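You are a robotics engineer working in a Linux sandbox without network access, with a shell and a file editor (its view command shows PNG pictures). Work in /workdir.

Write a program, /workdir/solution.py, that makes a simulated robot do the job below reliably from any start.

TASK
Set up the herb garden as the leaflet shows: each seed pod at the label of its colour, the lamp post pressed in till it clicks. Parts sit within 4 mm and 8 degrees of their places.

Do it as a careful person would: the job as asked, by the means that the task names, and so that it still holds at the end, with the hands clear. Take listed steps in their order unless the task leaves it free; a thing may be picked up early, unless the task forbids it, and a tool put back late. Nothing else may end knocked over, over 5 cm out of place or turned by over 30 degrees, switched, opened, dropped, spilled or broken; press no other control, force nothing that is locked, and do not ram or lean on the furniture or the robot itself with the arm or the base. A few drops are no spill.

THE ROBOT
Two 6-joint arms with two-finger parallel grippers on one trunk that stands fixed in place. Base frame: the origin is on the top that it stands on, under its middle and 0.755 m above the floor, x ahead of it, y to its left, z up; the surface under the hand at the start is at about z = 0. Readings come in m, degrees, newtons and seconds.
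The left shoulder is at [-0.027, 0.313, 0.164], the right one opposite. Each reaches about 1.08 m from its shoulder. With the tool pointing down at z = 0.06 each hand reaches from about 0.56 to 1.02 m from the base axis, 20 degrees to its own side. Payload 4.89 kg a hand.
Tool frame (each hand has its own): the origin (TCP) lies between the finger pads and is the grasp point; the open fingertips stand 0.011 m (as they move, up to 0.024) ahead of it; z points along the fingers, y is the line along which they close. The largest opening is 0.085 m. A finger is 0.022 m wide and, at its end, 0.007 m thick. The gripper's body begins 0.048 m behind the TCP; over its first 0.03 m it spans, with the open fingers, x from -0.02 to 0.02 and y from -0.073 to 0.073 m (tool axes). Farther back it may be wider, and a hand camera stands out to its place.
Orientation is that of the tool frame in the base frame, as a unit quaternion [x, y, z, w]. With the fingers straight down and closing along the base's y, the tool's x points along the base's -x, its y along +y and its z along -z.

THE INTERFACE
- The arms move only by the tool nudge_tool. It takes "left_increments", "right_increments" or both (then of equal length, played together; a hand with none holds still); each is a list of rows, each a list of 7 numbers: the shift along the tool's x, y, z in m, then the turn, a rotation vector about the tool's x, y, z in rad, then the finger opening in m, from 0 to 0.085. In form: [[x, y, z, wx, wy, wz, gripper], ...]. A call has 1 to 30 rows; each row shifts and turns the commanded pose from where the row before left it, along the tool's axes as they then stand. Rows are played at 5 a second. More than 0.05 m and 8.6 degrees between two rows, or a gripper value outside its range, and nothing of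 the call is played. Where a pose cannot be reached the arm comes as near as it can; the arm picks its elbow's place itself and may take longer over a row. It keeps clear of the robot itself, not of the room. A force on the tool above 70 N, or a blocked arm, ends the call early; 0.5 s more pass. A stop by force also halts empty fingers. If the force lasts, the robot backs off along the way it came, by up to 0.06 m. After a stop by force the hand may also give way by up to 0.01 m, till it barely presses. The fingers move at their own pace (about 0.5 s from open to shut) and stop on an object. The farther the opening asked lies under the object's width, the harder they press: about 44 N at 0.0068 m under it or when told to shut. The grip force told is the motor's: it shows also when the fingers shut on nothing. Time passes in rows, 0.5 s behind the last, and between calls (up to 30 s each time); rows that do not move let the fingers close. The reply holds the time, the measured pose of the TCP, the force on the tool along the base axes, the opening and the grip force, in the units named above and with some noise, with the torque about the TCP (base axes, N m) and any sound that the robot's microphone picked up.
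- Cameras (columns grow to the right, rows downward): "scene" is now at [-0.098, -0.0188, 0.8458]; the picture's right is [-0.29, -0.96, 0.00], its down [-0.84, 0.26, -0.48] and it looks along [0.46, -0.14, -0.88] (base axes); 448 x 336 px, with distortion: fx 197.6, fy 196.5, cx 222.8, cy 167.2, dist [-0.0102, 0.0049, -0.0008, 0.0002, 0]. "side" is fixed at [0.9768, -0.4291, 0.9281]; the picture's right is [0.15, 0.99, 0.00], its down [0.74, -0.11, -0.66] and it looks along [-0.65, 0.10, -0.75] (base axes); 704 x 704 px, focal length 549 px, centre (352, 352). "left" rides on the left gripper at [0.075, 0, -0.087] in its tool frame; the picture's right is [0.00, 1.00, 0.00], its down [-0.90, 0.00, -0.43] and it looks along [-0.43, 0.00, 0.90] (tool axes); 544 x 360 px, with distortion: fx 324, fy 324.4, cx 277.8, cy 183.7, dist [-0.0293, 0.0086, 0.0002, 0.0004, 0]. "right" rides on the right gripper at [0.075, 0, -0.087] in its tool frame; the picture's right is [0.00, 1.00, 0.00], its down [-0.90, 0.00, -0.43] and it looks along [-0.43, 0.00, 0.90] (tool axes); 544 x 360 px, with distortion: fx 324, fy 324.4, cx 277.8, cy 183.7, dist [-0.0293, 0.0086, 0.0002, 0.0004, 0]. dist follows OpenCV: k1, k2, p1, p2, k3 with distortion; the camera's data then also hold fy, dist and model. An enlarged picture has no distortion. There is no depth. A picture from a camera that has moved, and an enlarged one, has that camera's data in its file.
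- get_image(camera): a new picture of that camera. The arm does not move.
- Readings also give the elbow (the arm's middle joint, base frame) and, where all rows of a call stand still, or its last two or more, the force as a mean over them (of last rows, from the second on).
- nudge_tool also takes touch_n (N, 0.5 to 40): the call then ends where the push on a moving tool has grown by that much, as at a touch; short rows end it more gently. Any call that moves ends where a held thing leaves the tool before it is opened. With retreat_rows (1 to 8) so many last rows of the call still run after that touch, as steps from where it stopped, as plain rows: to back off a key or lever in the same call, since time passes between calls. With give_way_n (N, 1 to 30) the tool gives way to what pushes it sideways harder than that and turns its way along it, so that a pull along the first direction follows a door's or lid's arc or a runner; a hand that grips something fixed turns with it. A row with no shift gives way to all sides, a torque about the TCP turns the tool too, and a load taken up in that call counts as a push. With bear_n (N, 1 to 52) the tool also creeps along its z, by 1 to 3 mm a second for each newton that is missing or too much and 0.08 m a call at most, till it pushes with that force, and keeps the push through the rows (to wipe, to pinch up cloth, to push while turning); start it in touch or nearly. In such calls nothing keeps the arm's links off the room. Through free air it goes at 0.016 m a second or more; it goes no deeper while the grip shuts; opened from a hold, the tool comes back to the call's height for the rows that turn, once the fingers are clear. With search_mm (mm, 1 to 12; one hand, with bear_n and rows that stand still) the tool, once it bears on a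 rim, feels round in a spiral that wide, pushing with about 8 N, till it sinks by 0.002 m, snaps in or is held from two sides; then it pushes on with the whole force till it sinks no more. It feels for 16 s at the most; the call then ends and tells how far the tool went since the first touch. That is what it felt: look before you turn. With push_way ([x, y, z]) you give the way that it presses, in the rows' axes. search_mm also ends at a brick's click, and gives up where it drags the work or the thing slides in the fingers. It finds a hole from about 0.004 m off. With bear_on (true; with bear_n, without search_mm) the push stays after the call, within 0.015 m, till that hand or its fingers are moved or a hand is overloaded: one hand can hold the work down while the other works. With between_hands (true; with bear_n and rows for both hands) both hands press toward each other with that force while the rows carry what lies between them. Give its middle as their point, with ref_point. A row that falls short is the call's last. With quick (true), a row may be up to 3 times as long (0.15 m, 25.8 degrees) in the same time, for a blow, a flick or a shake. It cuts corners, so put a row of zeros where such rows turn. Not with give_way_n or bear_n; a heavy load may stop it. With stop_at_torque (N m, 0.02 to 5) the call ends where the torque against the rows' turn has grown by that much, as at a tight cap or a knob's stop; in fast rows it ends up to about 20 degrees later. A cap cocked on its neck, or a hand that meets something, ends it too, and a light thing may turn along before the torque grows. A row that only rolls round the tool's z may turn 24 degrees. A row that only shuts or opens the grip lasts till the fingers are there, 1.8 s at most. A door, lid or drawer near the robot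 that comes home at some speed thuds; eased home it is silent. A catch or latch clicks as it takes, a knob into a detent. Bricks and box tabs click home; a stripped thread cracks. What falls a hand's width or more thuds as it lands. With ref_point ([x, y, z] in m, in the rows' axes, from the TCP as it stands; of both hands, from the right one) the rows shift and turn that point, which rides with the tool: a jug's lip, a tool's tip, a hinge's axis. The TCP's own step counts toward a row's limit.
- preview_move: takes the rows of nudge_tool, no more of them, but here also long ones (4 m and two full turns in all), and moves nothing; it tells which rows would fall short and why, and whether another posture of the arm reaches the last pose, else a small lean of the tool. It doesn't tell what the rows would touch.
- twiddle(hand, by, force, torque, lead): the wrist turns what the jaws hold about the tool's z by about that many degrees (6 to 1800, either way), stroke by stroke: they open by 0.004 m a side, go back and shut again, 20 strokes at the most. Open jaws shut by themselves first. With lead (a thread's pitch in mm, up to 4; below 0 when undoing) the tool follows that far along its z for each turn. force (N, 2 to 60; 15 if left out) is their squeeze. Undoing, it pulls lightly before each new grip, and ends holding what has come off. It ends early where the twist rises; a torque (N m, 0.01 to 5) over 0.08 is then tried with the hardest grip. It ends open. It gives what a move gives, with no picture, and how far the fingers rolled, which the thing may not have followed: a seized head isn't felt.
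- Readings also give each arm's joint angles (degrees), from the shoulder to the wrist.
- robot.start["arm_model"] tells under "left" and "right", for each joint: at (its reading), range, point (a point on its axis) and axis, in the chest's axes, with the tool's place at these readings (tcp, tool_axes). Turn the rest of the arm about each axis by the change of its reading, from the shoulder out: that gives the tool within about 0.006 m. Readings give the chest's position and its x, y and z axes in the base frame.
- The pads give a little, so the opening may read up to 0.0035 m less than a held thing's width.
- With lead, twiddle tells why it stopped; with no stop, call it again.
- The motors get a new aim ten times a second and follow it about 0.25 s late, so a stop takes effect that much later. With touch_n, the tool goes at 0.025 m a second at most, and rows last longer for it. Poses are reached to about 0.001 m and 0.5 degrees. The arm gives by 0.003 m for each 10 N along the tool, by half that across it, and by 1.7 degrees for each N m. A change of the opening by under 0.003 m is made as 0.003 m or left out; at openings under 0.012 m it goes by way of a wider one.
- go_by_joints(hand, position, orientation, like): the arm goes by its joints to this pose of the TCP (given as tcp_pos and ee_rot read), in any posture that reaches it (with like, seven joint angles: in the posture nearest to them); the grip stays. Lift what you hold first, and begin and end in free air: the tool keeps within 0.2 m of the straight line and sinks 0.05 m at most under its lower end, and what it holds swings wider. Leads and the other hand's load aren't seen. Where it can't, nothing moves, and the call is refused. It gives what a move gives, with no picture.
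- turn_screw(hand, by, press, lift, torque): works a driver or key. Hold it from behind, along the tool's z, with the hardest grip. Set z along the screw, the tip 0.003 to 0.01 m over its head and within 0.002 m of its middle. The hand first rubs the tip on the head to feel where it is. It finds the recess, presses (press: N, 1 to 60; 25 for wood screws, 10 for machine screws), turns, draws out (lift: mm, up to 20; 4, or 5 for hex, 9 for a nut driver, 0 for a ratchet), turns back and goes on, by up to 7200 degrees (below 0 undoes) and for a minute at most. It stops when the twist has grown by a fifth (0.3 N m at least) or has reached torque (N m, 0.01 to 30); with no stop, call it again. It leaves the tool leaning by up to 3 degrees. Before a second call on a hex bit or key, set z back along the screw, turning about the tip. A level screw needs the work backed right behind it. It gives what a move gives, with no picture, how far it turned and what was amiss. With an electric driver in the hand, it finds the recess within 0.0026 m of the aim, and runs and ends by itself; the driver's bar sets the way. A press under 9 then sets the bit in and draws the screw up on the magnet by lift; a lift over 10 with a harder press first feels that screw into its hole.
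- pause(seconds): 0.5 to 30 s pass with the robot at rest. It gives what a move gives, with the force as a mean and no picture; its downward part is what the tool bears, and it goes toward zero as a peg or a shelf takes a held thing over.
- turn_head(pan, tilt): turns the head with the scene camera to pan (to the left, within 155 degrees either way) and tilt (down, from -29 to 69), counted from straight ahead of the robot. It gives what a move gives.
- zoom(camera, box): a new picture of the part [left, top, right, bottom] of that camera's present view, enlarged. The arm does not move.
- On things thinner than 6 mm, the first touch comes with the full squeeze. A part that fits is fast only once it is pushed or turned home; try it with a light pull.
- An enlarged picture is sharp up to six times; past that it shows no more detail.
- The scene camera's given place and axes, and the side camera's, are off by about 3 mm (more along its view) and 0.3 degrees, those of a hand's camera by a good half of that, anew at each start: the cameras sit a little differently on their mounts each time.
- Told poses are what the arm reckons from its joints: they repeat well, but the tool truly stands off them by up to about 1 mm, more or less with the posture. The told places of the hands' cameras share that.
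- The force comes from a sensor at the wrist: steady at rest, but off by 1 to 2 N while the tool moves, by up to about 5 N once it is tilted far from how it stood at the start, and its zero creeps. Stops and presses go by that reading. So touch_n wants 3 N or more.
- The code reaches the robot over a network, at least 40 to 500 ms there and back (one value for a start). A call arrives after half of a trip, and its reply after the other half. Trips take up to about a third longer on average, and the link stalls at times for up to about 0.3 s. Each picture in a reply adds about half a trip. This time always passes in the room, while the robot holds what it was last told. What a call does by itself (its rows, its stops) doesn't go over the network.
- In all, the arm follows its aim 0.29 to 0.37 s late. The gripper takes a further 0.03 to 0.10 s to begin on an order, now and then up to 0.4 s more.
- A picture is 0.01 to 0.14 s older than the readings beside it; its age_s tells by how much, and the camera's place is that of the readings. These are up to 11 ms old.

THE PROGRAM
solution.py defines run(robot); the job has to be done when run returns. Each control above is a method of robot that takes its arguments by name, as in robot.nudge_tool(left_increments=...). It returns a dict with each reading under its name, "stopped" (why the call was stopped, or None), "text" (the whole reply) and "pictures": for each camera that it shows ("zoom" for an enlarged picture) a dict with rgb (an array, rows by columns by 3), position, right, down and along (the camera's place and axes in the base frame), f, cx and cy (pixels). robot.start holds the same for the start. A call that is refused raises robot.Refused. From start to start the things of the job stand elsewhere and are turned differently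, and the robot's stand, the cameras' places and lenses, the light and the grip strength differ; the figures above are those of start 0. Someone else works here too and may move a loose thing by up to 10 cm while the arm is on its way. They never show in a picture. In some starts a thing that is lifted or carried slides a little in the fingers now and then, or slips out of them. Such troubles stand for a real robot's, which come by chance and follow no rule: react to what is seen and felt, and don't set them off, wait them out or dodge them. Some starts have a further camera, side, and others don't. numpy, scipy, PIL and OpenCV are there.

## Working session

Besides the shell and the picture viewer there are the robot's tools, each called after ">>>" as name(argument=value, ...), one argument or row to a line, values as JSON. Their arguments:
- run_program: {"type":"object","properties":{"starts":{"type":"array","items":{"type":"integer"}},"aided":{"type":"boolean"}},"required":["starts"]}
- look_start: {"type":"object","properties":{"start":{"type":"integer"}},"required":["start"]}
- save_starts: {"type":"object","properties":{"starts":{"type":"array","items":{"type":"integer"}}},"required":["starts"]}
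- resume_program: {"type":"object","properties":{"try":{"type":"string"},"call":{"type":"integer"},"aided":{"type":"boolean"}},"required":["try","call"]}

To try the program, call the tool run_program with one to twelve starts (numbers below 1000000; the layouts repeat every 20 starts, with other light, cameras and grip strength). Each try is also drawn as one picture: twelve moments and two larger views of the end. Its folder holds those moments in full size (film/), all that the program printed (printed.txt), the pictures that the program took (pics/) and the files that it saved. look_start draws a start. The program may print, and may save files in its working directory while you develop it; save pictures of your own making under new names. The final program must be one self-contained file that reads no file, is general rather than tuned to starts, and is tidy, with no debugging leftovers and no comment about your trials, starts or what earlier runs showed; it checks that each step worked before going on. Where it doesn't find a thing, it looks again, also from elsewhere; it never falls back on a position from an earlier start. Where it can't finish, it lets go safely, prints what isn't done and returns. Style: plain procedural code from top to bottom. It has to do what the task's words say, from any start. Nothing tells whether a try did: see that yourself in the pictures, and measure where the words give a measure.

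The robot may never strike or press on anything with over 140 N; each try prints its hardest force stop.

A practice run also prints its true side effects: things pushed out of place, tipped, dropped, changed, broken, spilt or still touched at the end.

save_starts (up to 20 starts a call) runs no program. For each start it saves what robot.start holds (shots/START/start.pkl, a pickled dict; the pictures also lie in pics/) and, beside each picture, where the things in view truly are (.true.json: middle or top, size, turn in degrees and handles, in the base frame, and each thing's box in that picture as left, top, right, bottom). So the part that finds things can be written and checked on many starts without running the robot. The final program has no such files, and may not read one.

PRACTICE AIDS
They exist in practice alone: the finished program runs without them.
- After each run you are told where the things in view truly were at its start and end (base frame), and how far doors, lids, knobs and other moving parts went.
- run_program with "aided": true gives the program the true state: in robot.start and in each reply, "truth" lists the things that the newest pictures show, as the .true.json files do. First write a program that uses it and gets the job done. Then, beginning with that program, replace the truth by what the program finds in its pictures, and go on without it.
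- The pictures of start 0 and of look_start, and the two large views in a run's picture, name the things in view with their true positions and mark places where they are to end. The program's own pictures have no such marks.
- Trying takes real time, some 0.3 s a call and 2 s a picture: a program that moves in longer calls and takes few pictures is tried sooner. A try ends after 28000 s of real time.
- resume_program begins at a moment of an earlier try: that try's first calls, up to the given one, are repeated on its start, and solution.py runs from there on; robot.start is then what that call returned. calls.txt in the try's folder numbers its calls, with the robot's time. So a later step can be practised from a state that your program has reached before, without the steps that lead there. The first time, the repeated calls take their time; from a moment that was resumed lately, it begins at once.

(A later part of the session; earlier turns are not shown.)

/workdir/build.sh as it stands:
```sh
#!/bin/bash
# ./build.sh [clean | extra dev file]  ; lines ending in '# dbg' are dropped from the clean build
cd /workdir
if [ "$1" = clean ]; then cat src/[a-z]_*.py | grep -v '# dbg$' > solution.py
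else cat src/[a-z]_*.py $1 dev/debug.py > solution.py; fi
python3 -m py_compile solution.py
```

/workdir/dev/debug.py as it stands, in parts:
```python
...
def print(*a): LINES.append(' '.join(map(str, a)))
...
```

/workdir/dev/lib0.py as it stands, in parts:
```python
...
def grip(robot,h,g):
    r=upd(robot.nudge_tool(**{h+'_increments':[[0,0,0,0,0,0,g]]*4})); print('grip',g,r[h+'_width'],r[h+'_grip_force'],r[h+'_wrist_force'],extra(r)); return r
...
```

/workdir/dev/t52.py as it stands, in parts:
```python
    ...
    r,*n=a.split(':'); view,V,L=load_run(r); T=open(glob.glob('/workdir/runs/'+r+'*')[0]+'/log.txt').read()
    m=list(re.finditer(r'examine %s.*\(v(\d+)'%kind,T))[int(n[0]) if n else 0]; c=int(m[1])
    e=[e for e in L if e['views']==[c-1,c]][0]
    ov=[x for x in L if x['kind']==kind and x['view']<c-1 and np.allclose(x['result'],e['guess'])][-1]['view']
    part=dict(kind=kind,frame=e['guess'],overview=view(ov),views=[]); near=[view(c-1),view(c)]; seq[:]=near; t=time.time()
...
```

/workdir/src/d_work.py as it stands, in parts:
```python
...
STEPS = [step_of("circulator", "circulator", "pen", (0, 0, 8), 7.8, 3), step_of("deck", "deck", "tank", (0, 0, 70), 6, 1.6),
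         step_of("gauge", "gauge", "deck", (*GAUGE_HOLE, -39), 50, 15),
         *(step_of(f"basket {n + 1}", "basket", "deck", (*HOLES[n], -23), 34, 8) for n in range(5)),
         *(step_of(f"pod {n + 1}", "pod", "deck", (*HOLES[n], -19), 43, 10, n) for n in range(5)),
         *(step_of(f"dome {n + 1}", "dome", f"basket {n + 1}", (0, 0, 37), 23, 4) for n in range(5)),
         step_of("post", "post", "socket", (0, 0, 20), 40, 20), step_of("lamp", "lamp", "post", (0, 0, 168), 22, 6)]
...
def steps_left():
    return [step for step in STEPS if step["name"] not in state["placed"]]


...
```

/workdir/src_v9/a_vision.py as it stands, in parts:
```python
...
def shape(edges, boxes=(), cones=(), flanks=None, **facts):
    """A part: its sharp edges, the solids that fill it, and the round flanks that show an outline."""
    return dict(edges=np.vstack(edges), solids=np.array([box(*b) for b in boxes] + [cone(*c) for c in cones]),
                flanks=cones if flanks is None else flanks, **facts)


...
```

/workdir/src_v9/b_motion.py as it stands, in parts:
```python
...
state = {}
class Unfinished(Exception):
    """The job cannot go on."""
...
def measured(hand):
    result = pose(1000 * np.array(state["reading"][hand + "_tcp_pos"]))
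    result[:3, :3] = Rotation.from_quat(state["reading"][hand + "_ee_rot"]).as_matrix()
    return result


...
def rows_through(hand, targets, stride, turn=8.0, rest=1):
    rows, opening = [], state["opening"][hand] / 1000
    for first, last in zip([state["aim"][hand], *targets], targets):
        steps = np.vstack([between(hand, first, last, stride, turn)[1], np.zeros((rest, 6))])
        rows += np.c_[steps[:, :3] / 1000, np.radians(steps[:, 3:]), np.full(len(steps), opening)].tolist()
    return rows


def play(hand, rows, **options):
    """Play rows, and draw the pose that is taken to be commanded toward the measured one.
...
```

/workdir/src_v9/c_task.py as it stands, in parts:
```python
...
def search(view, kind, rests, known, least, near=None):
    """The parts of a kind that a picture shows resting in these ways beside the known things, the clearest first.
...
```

```bash
cd /workdir; for s in 101 109; do echo == $s; awk '/^post/{p=1} p' runs/027_start$s/log.txt | grep -v 'press \|seen\|TOUCH' | cut -c1-190 | tail -42; done
```

```text
== 101
  . plan lamp at [375.44  89.12   6.33] cost -11.56 depth 16.0 tilts 0.01 0.02 turns 118.79 -1.97 refused 0 (v129 t1126)
  . hover lamp [374.89  87.45   5.82] moved [ 0.56  1.66 -0.51 -0.01  0.04  0.  ] 0.98 (v130 t1133)
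  . grip 22.7 38.9 [-0.07 -0.25  0.1  -0.07 -0.15  0.14] [0.5, 0.2, -0.2] (v130 t1140)
  . way [ 71. 121. 146. 196. 221. 246.] (v130 t1140)
    [left t=1142] [374.5  93.3 101.2] [0.4, 0.7, -1.0] stopped in row 5 (left hand): the held thing left the tool; the commanded pose is now the measured one
  it slipped out
  . sight deck [ 0.22  0.27 -0.02  0.01 -0.03 -0.01] 0.9 (v131 t1146)
  . check [ 0.23  0.23  0.   -0.   -0.    0.  ] 0.69 (v132 t1146)
  . check [ 0.55 -0.15  0.01 -0.    0.   -0.  ] 0.59 (v133 t1146)
  . check [ 0.18 -0.06  0.02  0.02 -0.02 -0.  ] 0.74 (v134 t1146)
  . check [-0.38 -0.52 -0.01  0.   -0.01  0.  ] 0.61 (v135 t1146)
  . check [-0.85 -0.42  0.05  0.01 -0.01 -0.01] 0.73 (v136 t1146)
  . sight deck [-0.37 -0.24 -0.02  0.01 -0.04 -0.1 ] 0.94 (v137 t1153)
  . fallen (375,146,34)0/1.04 (v138 t1158)
  . examine lamp [375.58 145.91  34.77] tilt 2.05 low 7.3 0.95 True 0.36 round 0.88 0.54 (v140 t1200)
  . plan lamp at [375.29  89.93   7.7 ] cost -9.18 depth 16.0 tilts 2.05 0.02 turns 117.22 -2.09 refused 0 (v140 t1200)
  . hover lamp [374.91  88.9    7.66] moved [ 0.38  1.04 -0.08 -0.01  0.02  0.06] 0.75 (v141 t1237)
  . grip 22.7 39.0 [-0.06 -0.21 -0.19 -0.08 -0.01 -0.24] [0.3, 0.7, -0.1] (v141 t1244)
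  . way [ 71. 121. 146. 196. 221. 246.] (v141 t1244)
  . in hand [ 0.62  0.52  0.05 -0.08  0.03  0.44] 0.08 SLID [ 1.68  0.74  1.95  0.56 -0.81 -0.26] 0.13 (v142 t1256)
  . sight deck [-0.43 -0.42 -0.05  0.01  0.    0.1 ] 0.86 (v142 t1256)
  . sight post [ 0.79 -1.76  0.   -0.02  0.06  0.78] 0.51 (v142 t1256)
  . in hand [ 0.12  0.05  0.07 -0.04  0.    0.1 ] 0.15 (v143 t1259)
  . sight post [-0.24 -1.35  0.01  0.02  0.05  0.27] 0.51 (v143 t1259)
  CP overlamp t=1258.6
  .   at 18 [ 0.1  -0.43 21.16 -0.14 -0.04 -0.04] [0.5, 1.0, 0.1] (v143 t1267)
    [left t=1285] [ 260.5 -116.5  240.7] [-5.1, 0.3, 7.3] the left tool went since the first touch: [0.0006, 0.0015, -0.001]
  .   felt [ 0.87  0.72 20.32  0.34  1.    0.33] [-5.1, 0.3, 7.3] (v143 t1285)
  . way [221. 246.] (v143 t1285)
  . in hand [ 0.15 -0.07  0.14 -0.15  0.07  0.47] 0.16 (v144 t1288)
  . sight deck [-0.05 -0.01 -0.05  0.01  0.   -0.  ] 0.82 (v144 t1288)
  . sight post [ 0.   -0.78  0.01  0.01  0.07  0.71] 0.51 (v144 t1288)
  . in hand [-0.31  0.23  0.09 -0.02  0.03 -0.11] 0.15 (v145 t1290)
  . sight post [-0.44  2.56  0.    0.02  0.1  -3.72] 0.65 (v145 t1290)
  CP overlamp t=1290.0
  .   at 18 [-0.22 -0.33 20.41 -0.26 -0.23 -0.  ] [0.2, 1.0, 0.2] (v145 t1298)
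    [left t=1306] [ 256.5 -114.3  219.3] [0.4, 1.4, 1.0] the left tool went since the first touch: [-0.0015, 0.0024, -0.0219] | stopped in row 8 (left hand): it sank and bears again, or is h
  .   felt [-0.16  2.12 -1.47 -0.92 -0.48  0.66] [0.4, 1.4, 1.0] (v145 t1306)
  .   at -5 [-0.16  2.12 -1.47 -0.92 -0.48  0.66] [0.4, 1.4, 0.3] (v145 t1308)
  . check [-0.46  3.06 -0.13  0.02  0.    2.14] 0.76 (v146 t1314)
  CP lamp t=1313.6
The herb garden is set up.
== 109
post
  . sight deck [-0.42  1.26 -0.03  0.    0.03  0.03] 0.98 (v108 t829)
  . plan post at [500.56  65.43   5.23] cost -12.09 depth 15.0 tilts 0.07 0.0 turns 109.75 56.69 refused 0 (v109 t832)
  . hover post [499.99  65.38   6.32] moved [-0.11  0.56  1.09 -0.05  0.05  5.07] 0.78 (v110 t841)
  . grip 12.0 38.7 [ 0.56 -0.74 -0.2   0.04  0.19 -0.02] [0.3, -0.4, 0.2] (v110 t848)
  . way [ 53. 103. 128.] (v110 t848)
  . in hand [ 0.48 -0.11  0.16 -0.02 -0.33 -0.02] 0.29 (v111 t854)
  . sight socket [ 0.96 -0.17  0.    0.    0.   -0.76] 0.96 (v111 t854)
  . in hand [ 0.46 -0.39 -0.    0.16 -0.01 -0.04] 0.26 (v112 t858)
  . sight socket [ 0.25  0.17  0.01 -0.    0.    0.61] 0.98 (v112 t858)
  CP overpost t=857.9
  .   at 36 [ 0.28  0.3  35.84  0.03 -0.07  0.25] [0.6, 0.3, -0.9] (v112 t863)
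  .   at 4 [ 0.19  0.64  4.74  0.15 -0.07  0.13] [-0.2, 0.1, -0.4] (v112 t865)
  .   at -5 [ 0.11  0.85  1.24  0.15 -0.07  0.13] [-0.1, 0.0, 0.4] (v112 t867)
  . check [-0.04  0.49 -0.    0.03  0.   -1.  ] 0.84 (v113 t872)
    [left t=881] [ 359.4 -180.9  234.6] [-0.8, 0.9, 14.2] heard: snap
  CP post t=882.6
lamp
  . sight deck [ 0.54 -0.25 -0.03  0.01  0.01  0.08] 0.93 (v114 t886)
  . check [ 0.09 -0.23  0.1  -0.    0.02 -0.  ] 0.86 (v115 t886)
  . check [ 0.07 -0.52 -0.01  0.01 -0.01 -0.01] 0.7 (v116 t886)
  . check [ 0.26 -0.35 -0.04  0.05  0.01 -0.05] 0.87 (v117 t886)
  . check [ 0.06 -0.52  0.03  0.01 -0.   -0.02] 0.74 (v118 t886)
  . check [ 0.08 -0.15 -0.01 -0.01 -0.01  0.  ] 0.83 (v119 t886)
  . sight deck [-0.48  0.46 -0.03  0.    0.03 -0.08] 0.96 (v120 t894)
  . plan lamp at [375.28  86.88   6.01] cost -12.77 depth 16.0 tilts 0.0 0.03 turns 118.74 145.33 refused 0 (v121 t897)
  . hover lamp [374.67  86.51   5.66] moved [ 0.61  0.37 -0.36 -0.    0.04  0.07] 0.93 (v122 t903)
  . grip 22.9 39.2 [-0.14 -0.35  0.39 -0.14 -0.08  0.08] [-0.8, 0.0, -0.2] (v122 t909)
  . way [ 71.  96. 121. 146. 221. 246.] (v122 t909)
  . in hand [ 0.16  0.41  0.01  0.06 -0.01 -0.07] 0.14 (v123 t920)
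  . sight deck [ 0.24  0.93 -0.04  0.01 -0.01  0.06] 0.84 (v123 t920)
  . sight post [-0.21 -0.78 -0.    0.03  0.02  0.75] 0.67 (v123 t920)
  . in hand [-0.34  0.26  0.09  0.11 -0.01 -0.08] 0.15 (v124 t921)
  . sight post [-0.04 -0.21 -0.01 -0.01  0.02  0.45] 0.67 (v124 t921)
  CP overlamp t=921.1
  .   at 18 [-0.1  -0.04 22.15 -0.19 -0.12 -0.18] [-0.3, 0.0, 0.8] (v124 t928)
    [left t=937] [ 358.  -176.9  217.9] [-0.2, 0.0, 1.0] the left tool went since the first touch: [-0.0012, -0.0021, -0.022] | stopped in row 8 (left hand): it sank and bears again, or is h
  .   felt [ 0.97  2.46 -0.03 -0.    0.36 -0.18] [-0.2, 0.0, 1.0] (v124 t937)
  .   at -5 [ 0.97  2.46 -0.03 -0.    0.36 -0.18] [-0.3, -0.4, 0.8] (v124 t938)
  . check [ 0.89  1.89 -0.05  0.02  0.02 -1.29] 0.74 (v125 t943)
  CP lamp t=942.8
The herb garden is set up.
```

```bash
cd /workdir; show(){ echo "== $1 $2"; awk -v s="$2" '/^[a-z]/{p=($0==s)} p' runs/027_start$1/log.txt | grep -v 'seen\|way ' | cut -c1-170; }; show 104 "basket 5"; show 119 "dome 3"; show 110 post | grep -v press
```

```text
== 104 basket 5
basket 5
  . sight deck [-0.29 -0.38  0.01 -0.    0.01  0.01] 0.95 (v46 t360)
  . plan basket at [ 247.63 -379.83    6.06] cost -4.58 depth 10.36 tilts 20.0 19.98 turns 20.58 -21.79 refused 0 (v47 t363)
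  . hover basket [ 252.28 -375.95    7.36] moved [ 4.65  3.87  1.29  0.   -0.   -0.  ] 0.11 (v48 t369)
  . sight deck [ 0.04  0.22  0.01 -0.    0.01 -0.03] 0.95 (v49 t374)
  . plan basket at [ 317.93 -374.73    6.35] cost -9.01 depth 13.5 tilts 0.01 0.02 turns 20.84 -25.63 refused 0 (v50 t377)
  . hover basket [ 317.41 -374.22    7.33] moved [-0.52  0.52  0.98 -0.01 -0.01 -0.  ] 0.83 (v51 t384)
  . grip 42.8 17.7 [ 0.15  0.2   0.25  0.33 -0.18  0.12] [-0.1, 0.4, 0.6] (v51 t389)
  . in hand [-0.43  0.13 -0.37  0.01 -0.12  0.  ] 0.62 (v52 t398)
  . sight deck [ 0.09  0.79  0.01 -0.01 -0.04 -0.09] 0.91 (v52 t398)
  .   at 30 [-0.09 -0.46 30.16 -0.04  0.08  0.2 ] [0.2, 0.2, -0.2] (v52 t403)
  .   at 14.12 [ 0.51 -0.47 13.76 -0.04  0.08  0.2 ] [0.3, 0.4, 0.0] (v52 t404)
  . check [ 1.16  0.75  0.43 -0.   -0.02 -0.  ] 0.77 (v53 t409)
  CP basket 5 t=408.6
== 119 dome 3
dome 3
  . sight deck [ 0.23 -0.02 -0.03  0.01 -0.    0.03] 0.96 (v89 t666)
  . plan dome at [ 374.31 -543.06    6.08] cost -9.96 depth 10.0 tilts 0.01 0.04 turns 44.77 61.6 refused 0 (v90 t669)
  . hover dome [ 374.31 -543.06    6.08] moved [ 0.  0.  0. -0.  0.  0.] 0.0 (v91 t674)
  . sight deck [ 0.16  0.16 -0.02  0.01 -0.01 -0.  ] 0.93 (v92 t679)
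  . plan dome at [ 426.39 -556.57    5.76] cost -10.0 depth 10.0 tilts 0.0 0.04 turns 55.47 61.64 refused 0 (v93 t682)
  . hover dome [ 425.93 -557.14    5.83] moved [-0.47 -0.57  0.06  0.    0.    0.  ] 0.8 (v94 t687)
    [right t=691] [ 426.3 -557.5   37.3] [0.3, 0.8, 1.0] stopped in row 12 (right hand): TOUCH
  . grip 40.3 21.3 [-0.23 -0.51 -6.11  0.24  0.02 -0.07] [0.3, 0.2, 0.2] (v94 t693)
  . in hand [ 0.59 -0.72  0.06  0.   -0.04 -0.01] 0.83 (v95 t702)
  . sight basket 3 [-0.34 -0.24  0.01  0.    0.    0.  ] 0.56 (v95 t702)
  . in hand [-0.51 -0.55  0.23 -0.07 -0.06 -0.01] 0.88 (v96 t704)
  . sight basket 3 [-0.37  0.39  0.02  0.    0.01  0.  ] 0.52 (v96 t704)
  .   at 19 [-0.05 -0.   18.58 -0.    0.01 -0.32] [0.7, 0.4, 0.1] (v96 t707)
  .   at 4 [ 0.04 -0.29  3.88 -0.    0.01 -0.32] [0.5, 0.0, -0.1] (v96 t709)
    [right t=711] [ 316.2 -129.2  115.2] [0.7, 0.0, 0.6] stopped in row 6 (right hand): TOUCH
  .   at -5 [-0.06 -0.31 -0.62 -0.    0.01 -0.32] [0.7, 0.0, 0.6] (v96 t711)
  . check [-0.49 -0.12  0.05 -0.   -0.02  0.01] 0.91 (v97 t715)
  CP dome 3 t=715.4
== 110 post
post
  . sight deck [ 0.01  1.25 -0.04  0.01  0.03 -0.38] 0.97 (v112 t1014)
  . plan post at [501.44  65.52   5.12] cost -12.27 depth 15.0 tilts 0.07 0.0 turns 109.83 81.93 refused 0 (v113 t1018)
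  . hover post [500.42  65.65   6.51] moved [ 0.04  1.02  1.4  -0.08  0.03  4.7 ] 0.69 (v114 t1028)
  . sight deck [ 0.21  0.09 -0.04  0.01  0.03  0.02] 0.98 (v115 t1033)
  . plan post at [501.17  65.78   5.23] cost -12.27 depth 15.0 tilts 0.05 0.0 turns 109.69 81.96 refused 0 (v116 t1038)
  . hover post [500.53  65.71   6.06] moved [-0.14  0.63  0.83 -0.11  0.03  4.69] 0.69 (v117 t1047)
  . grip 11.9 31.7 [ 0.58 -0.21 -0.6  -0.09  0.12 -0.1 ] [-0.4, 1.4, 1.5] (v117 t1055)
  . in hand [-0.1  -0.27  0.01  0.03 -0.35 -0.03] 0.33 (v118 t1064)
  . sight socket [ 0.47  0.03  0.    0.    0.   -0.72] 0.97 (v118 t1064)
  . in hand [ 0.01 -0.13 -0.03  0.06 -0.28 -0.01] 0.27 (v119 t1068)
  . sight socket [ 0.25 -0.08  0.01 -0.    0.    1.03] 0.94 (v119 t1068)
  CP overpost t=1068.2
  .   at 36 [-0.39 -0.15 35.61 -0.07  0.17  0.11] [-0.4, 1.6, 1.2] (v119 t1075)
  .   at 4 [-1.   -0.15  4.81 -0.05  0.28  0.11] [0.0, 1.2, 0.9] (v119 t1077)
    [left t=1080] [ 332.8 -203.3  191.4] [-0.1, 0.9, 1.9] stopped in row 6 (left hand): TOUCH
  .   at -5 [-0.95 -0.07  1.31 -0.05  0.28  0.11] [-0.1, 0.9, 1.9] (v119 t1080)
  . check [ 0.41 -0.01 -0.   -0.08  0.   -0.73] 0.81 (v120 t1086)
    [left t=1091] [ 333.8 -202.9  235.5] [0.1, 0.9, 2.2] stopped in row 8 (left hand): TOUCH
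    [left t=1102] [ 334.  -203.6  233.9] [-2.6, 4.6, 28.0] heard: snap
  CP post t=1104.2
```

```bash
cd /workdir; ls runs/027_start100/pics | head -5; ls runs/027_start100/pics | wc -l; cat > dev/topviews.py <<'E'
# topviews.py RUNPREFIX [back] : montage of the top view of the garden taken just before the lamp step
import sys, glob, re, cv2, numpy as np
tiles = []
for d in sorted(glob.glob('/workdir/runs/%s_*' % sys.argv[1])):
    log = open(d + '/log.txt').read()
    v = int(re.search(r'\nlamp\n.*\(v(\d+) ', log).group(1))
    f = sorted(glob.glob(d + '/pics/*zoom*.png'))[v]
    im = cv2.imread(f); im = cv2.resize(im, (620, int(620 * im.shape[0] / im.shape[1])), interpolation=cv2.INTER_AREA)
    cv2.putText(im, d.split('_')[-1], (4, 16), 0, .55, (0, 255, 255), 2); tiles.append(im)
h = max(t.shape[0] for t in tiles); tiles = [cv2.copyMakeBorder(t, 0, h - t.shape[0], 0, 0, 0) for t in tiles]
tiles += [tiles[0] * 0] * (-len(tiles) % 3)
cv2.imwrite('/workdir/tmp/m.png', np.vstack([np.hstack(tiles[i:i + 3]) for i in range(0, len(tiles), 3)]))
E
python3 dev/topviews.py 027
```

```text
000_left.json
000_left.png
000_right.json
000_right.png
000_scene.json
258
```

View /workdir/tmp/m.png

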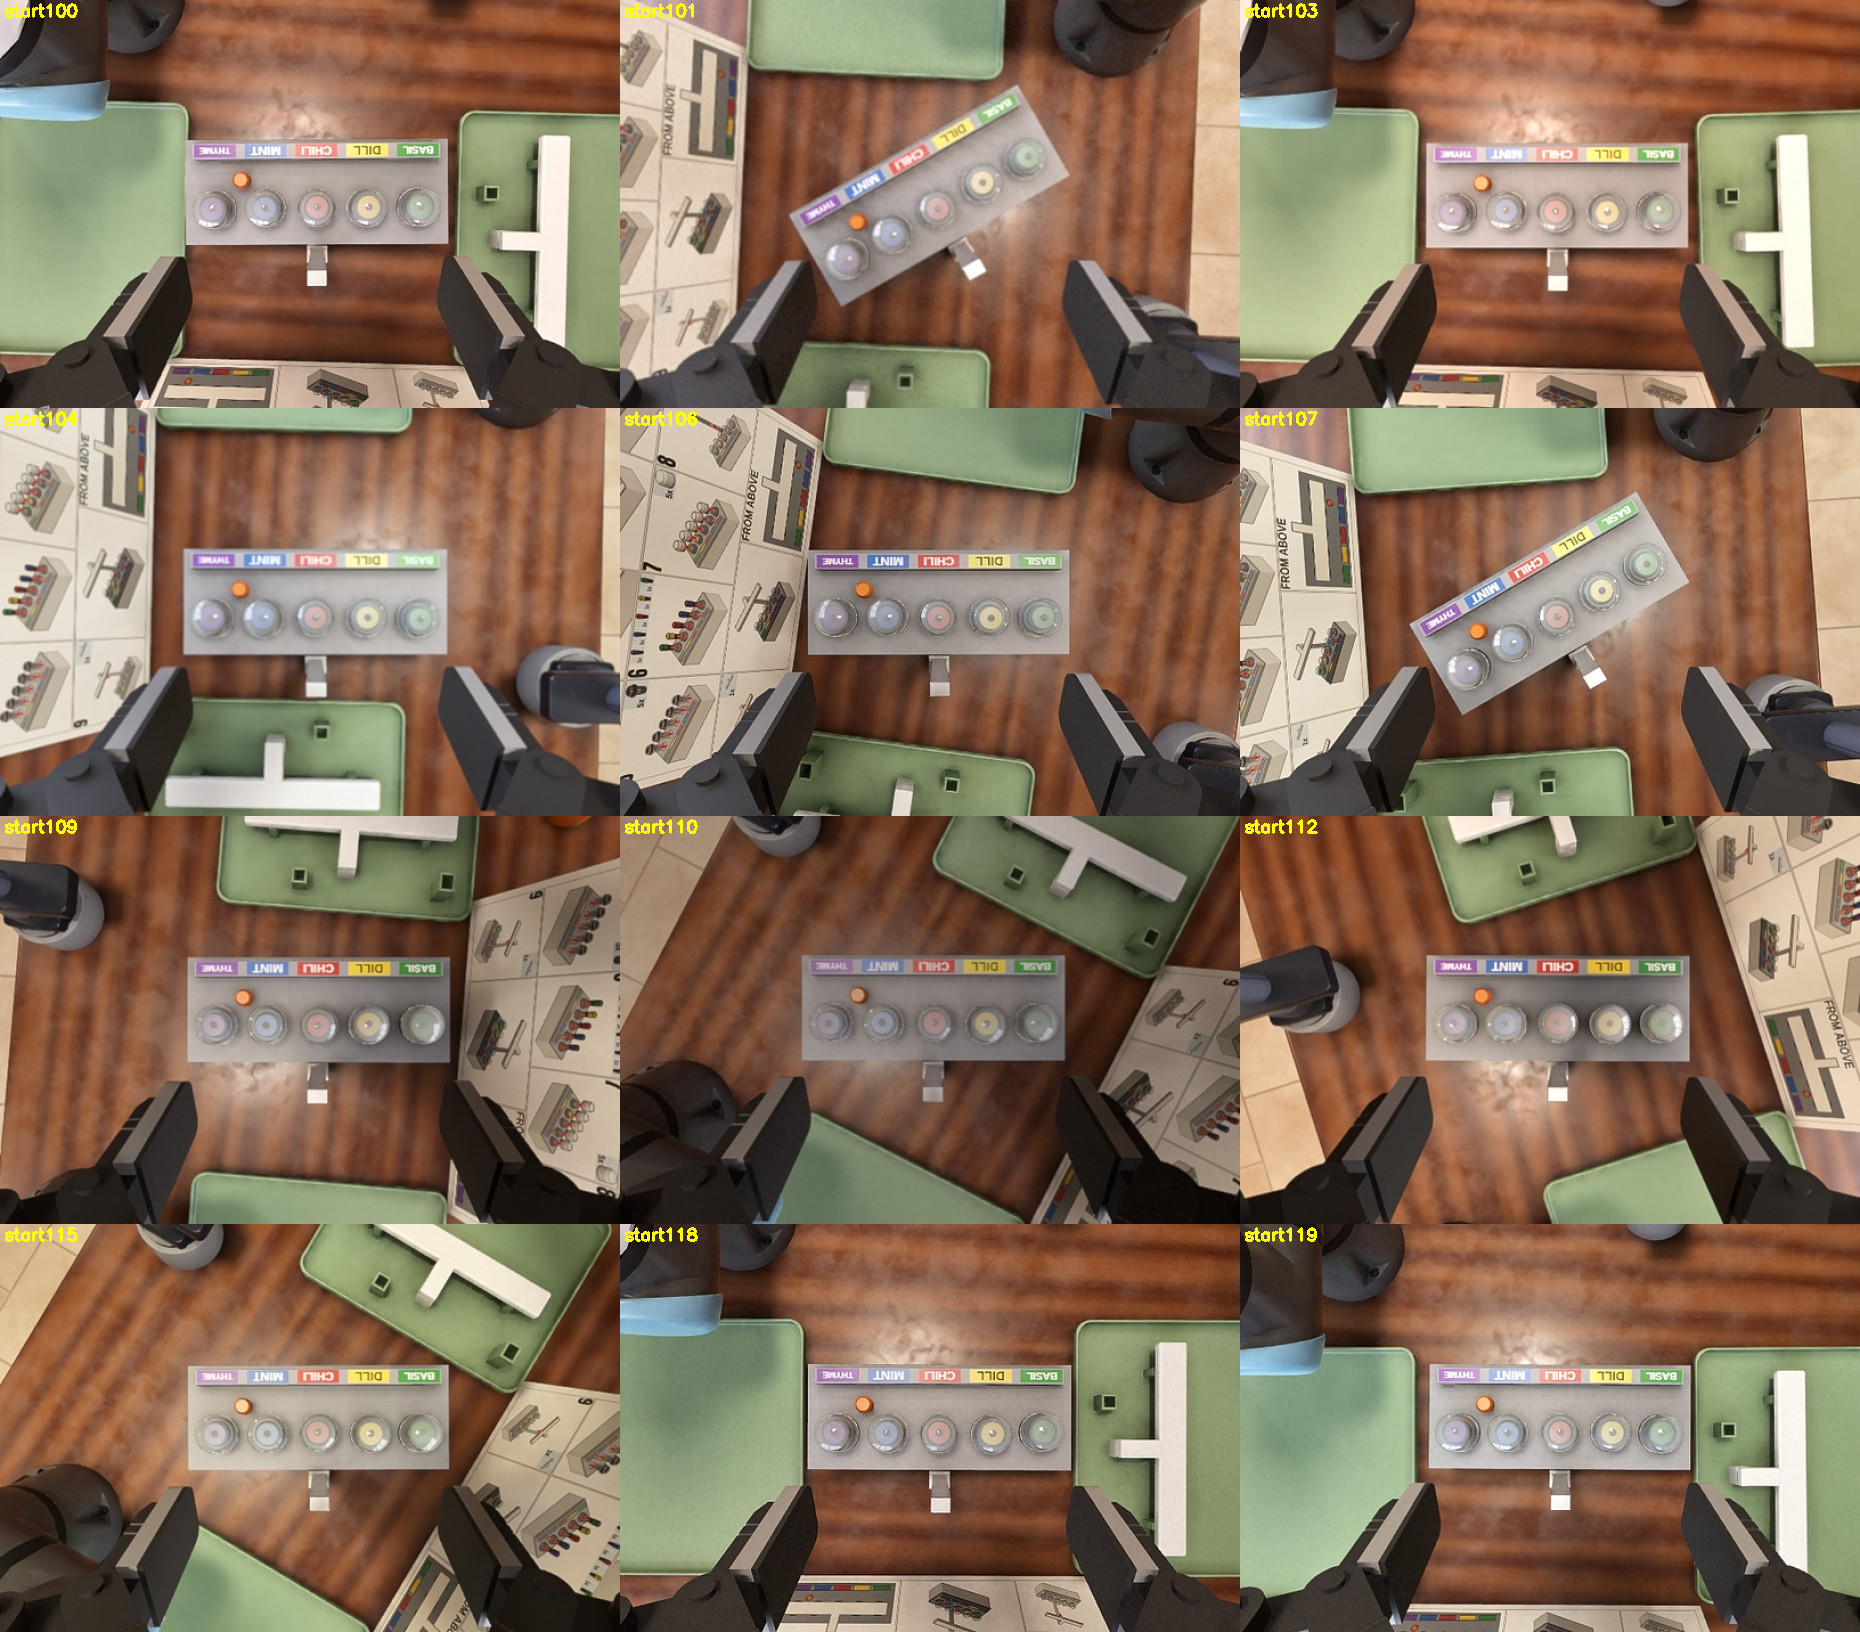

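```bash
cd /workdir
cat > dev/sab2.py <<'E'


# ---- induced drops (dev only)
import random
DROPPED = set(); DROP = dict(circulator=0, deck=.5, gauge=1, basket=0, pod=0, dome=0, post=0, lamp=0)
STEPS[:] = [s for s in STEPS if s["hand"] == "left"]
_do_step = do_step
def do_step(step):
    if step["kind"] == "post": raise Unfinished("test over")
    _do_step(step)
def sabotage(hand, part, grip, way):
    name = steps_left()[0]["name"]
    if name in DROPPED: return False
    DROPPED.add(name)
    if random.random() > DROP[part["kind"]]: return False
    rows = rows_through(hand, way, 22)
    n = random.randint(min(4, len(rows) - 3), min(len(rows) - 3, 45))
    rows = rows[:n + 2]
    state["opening"][hand] = grip["width"] + 4
    for r in rows[n:]: r[6] = state["opening"][hand] / 1000
    play(hand, rows)
    print('  SABOTAGE', n, measured(hand)[:3, 3])
    return True
E
./build.sh dev/sab2.py
```

```text
(no output)
```

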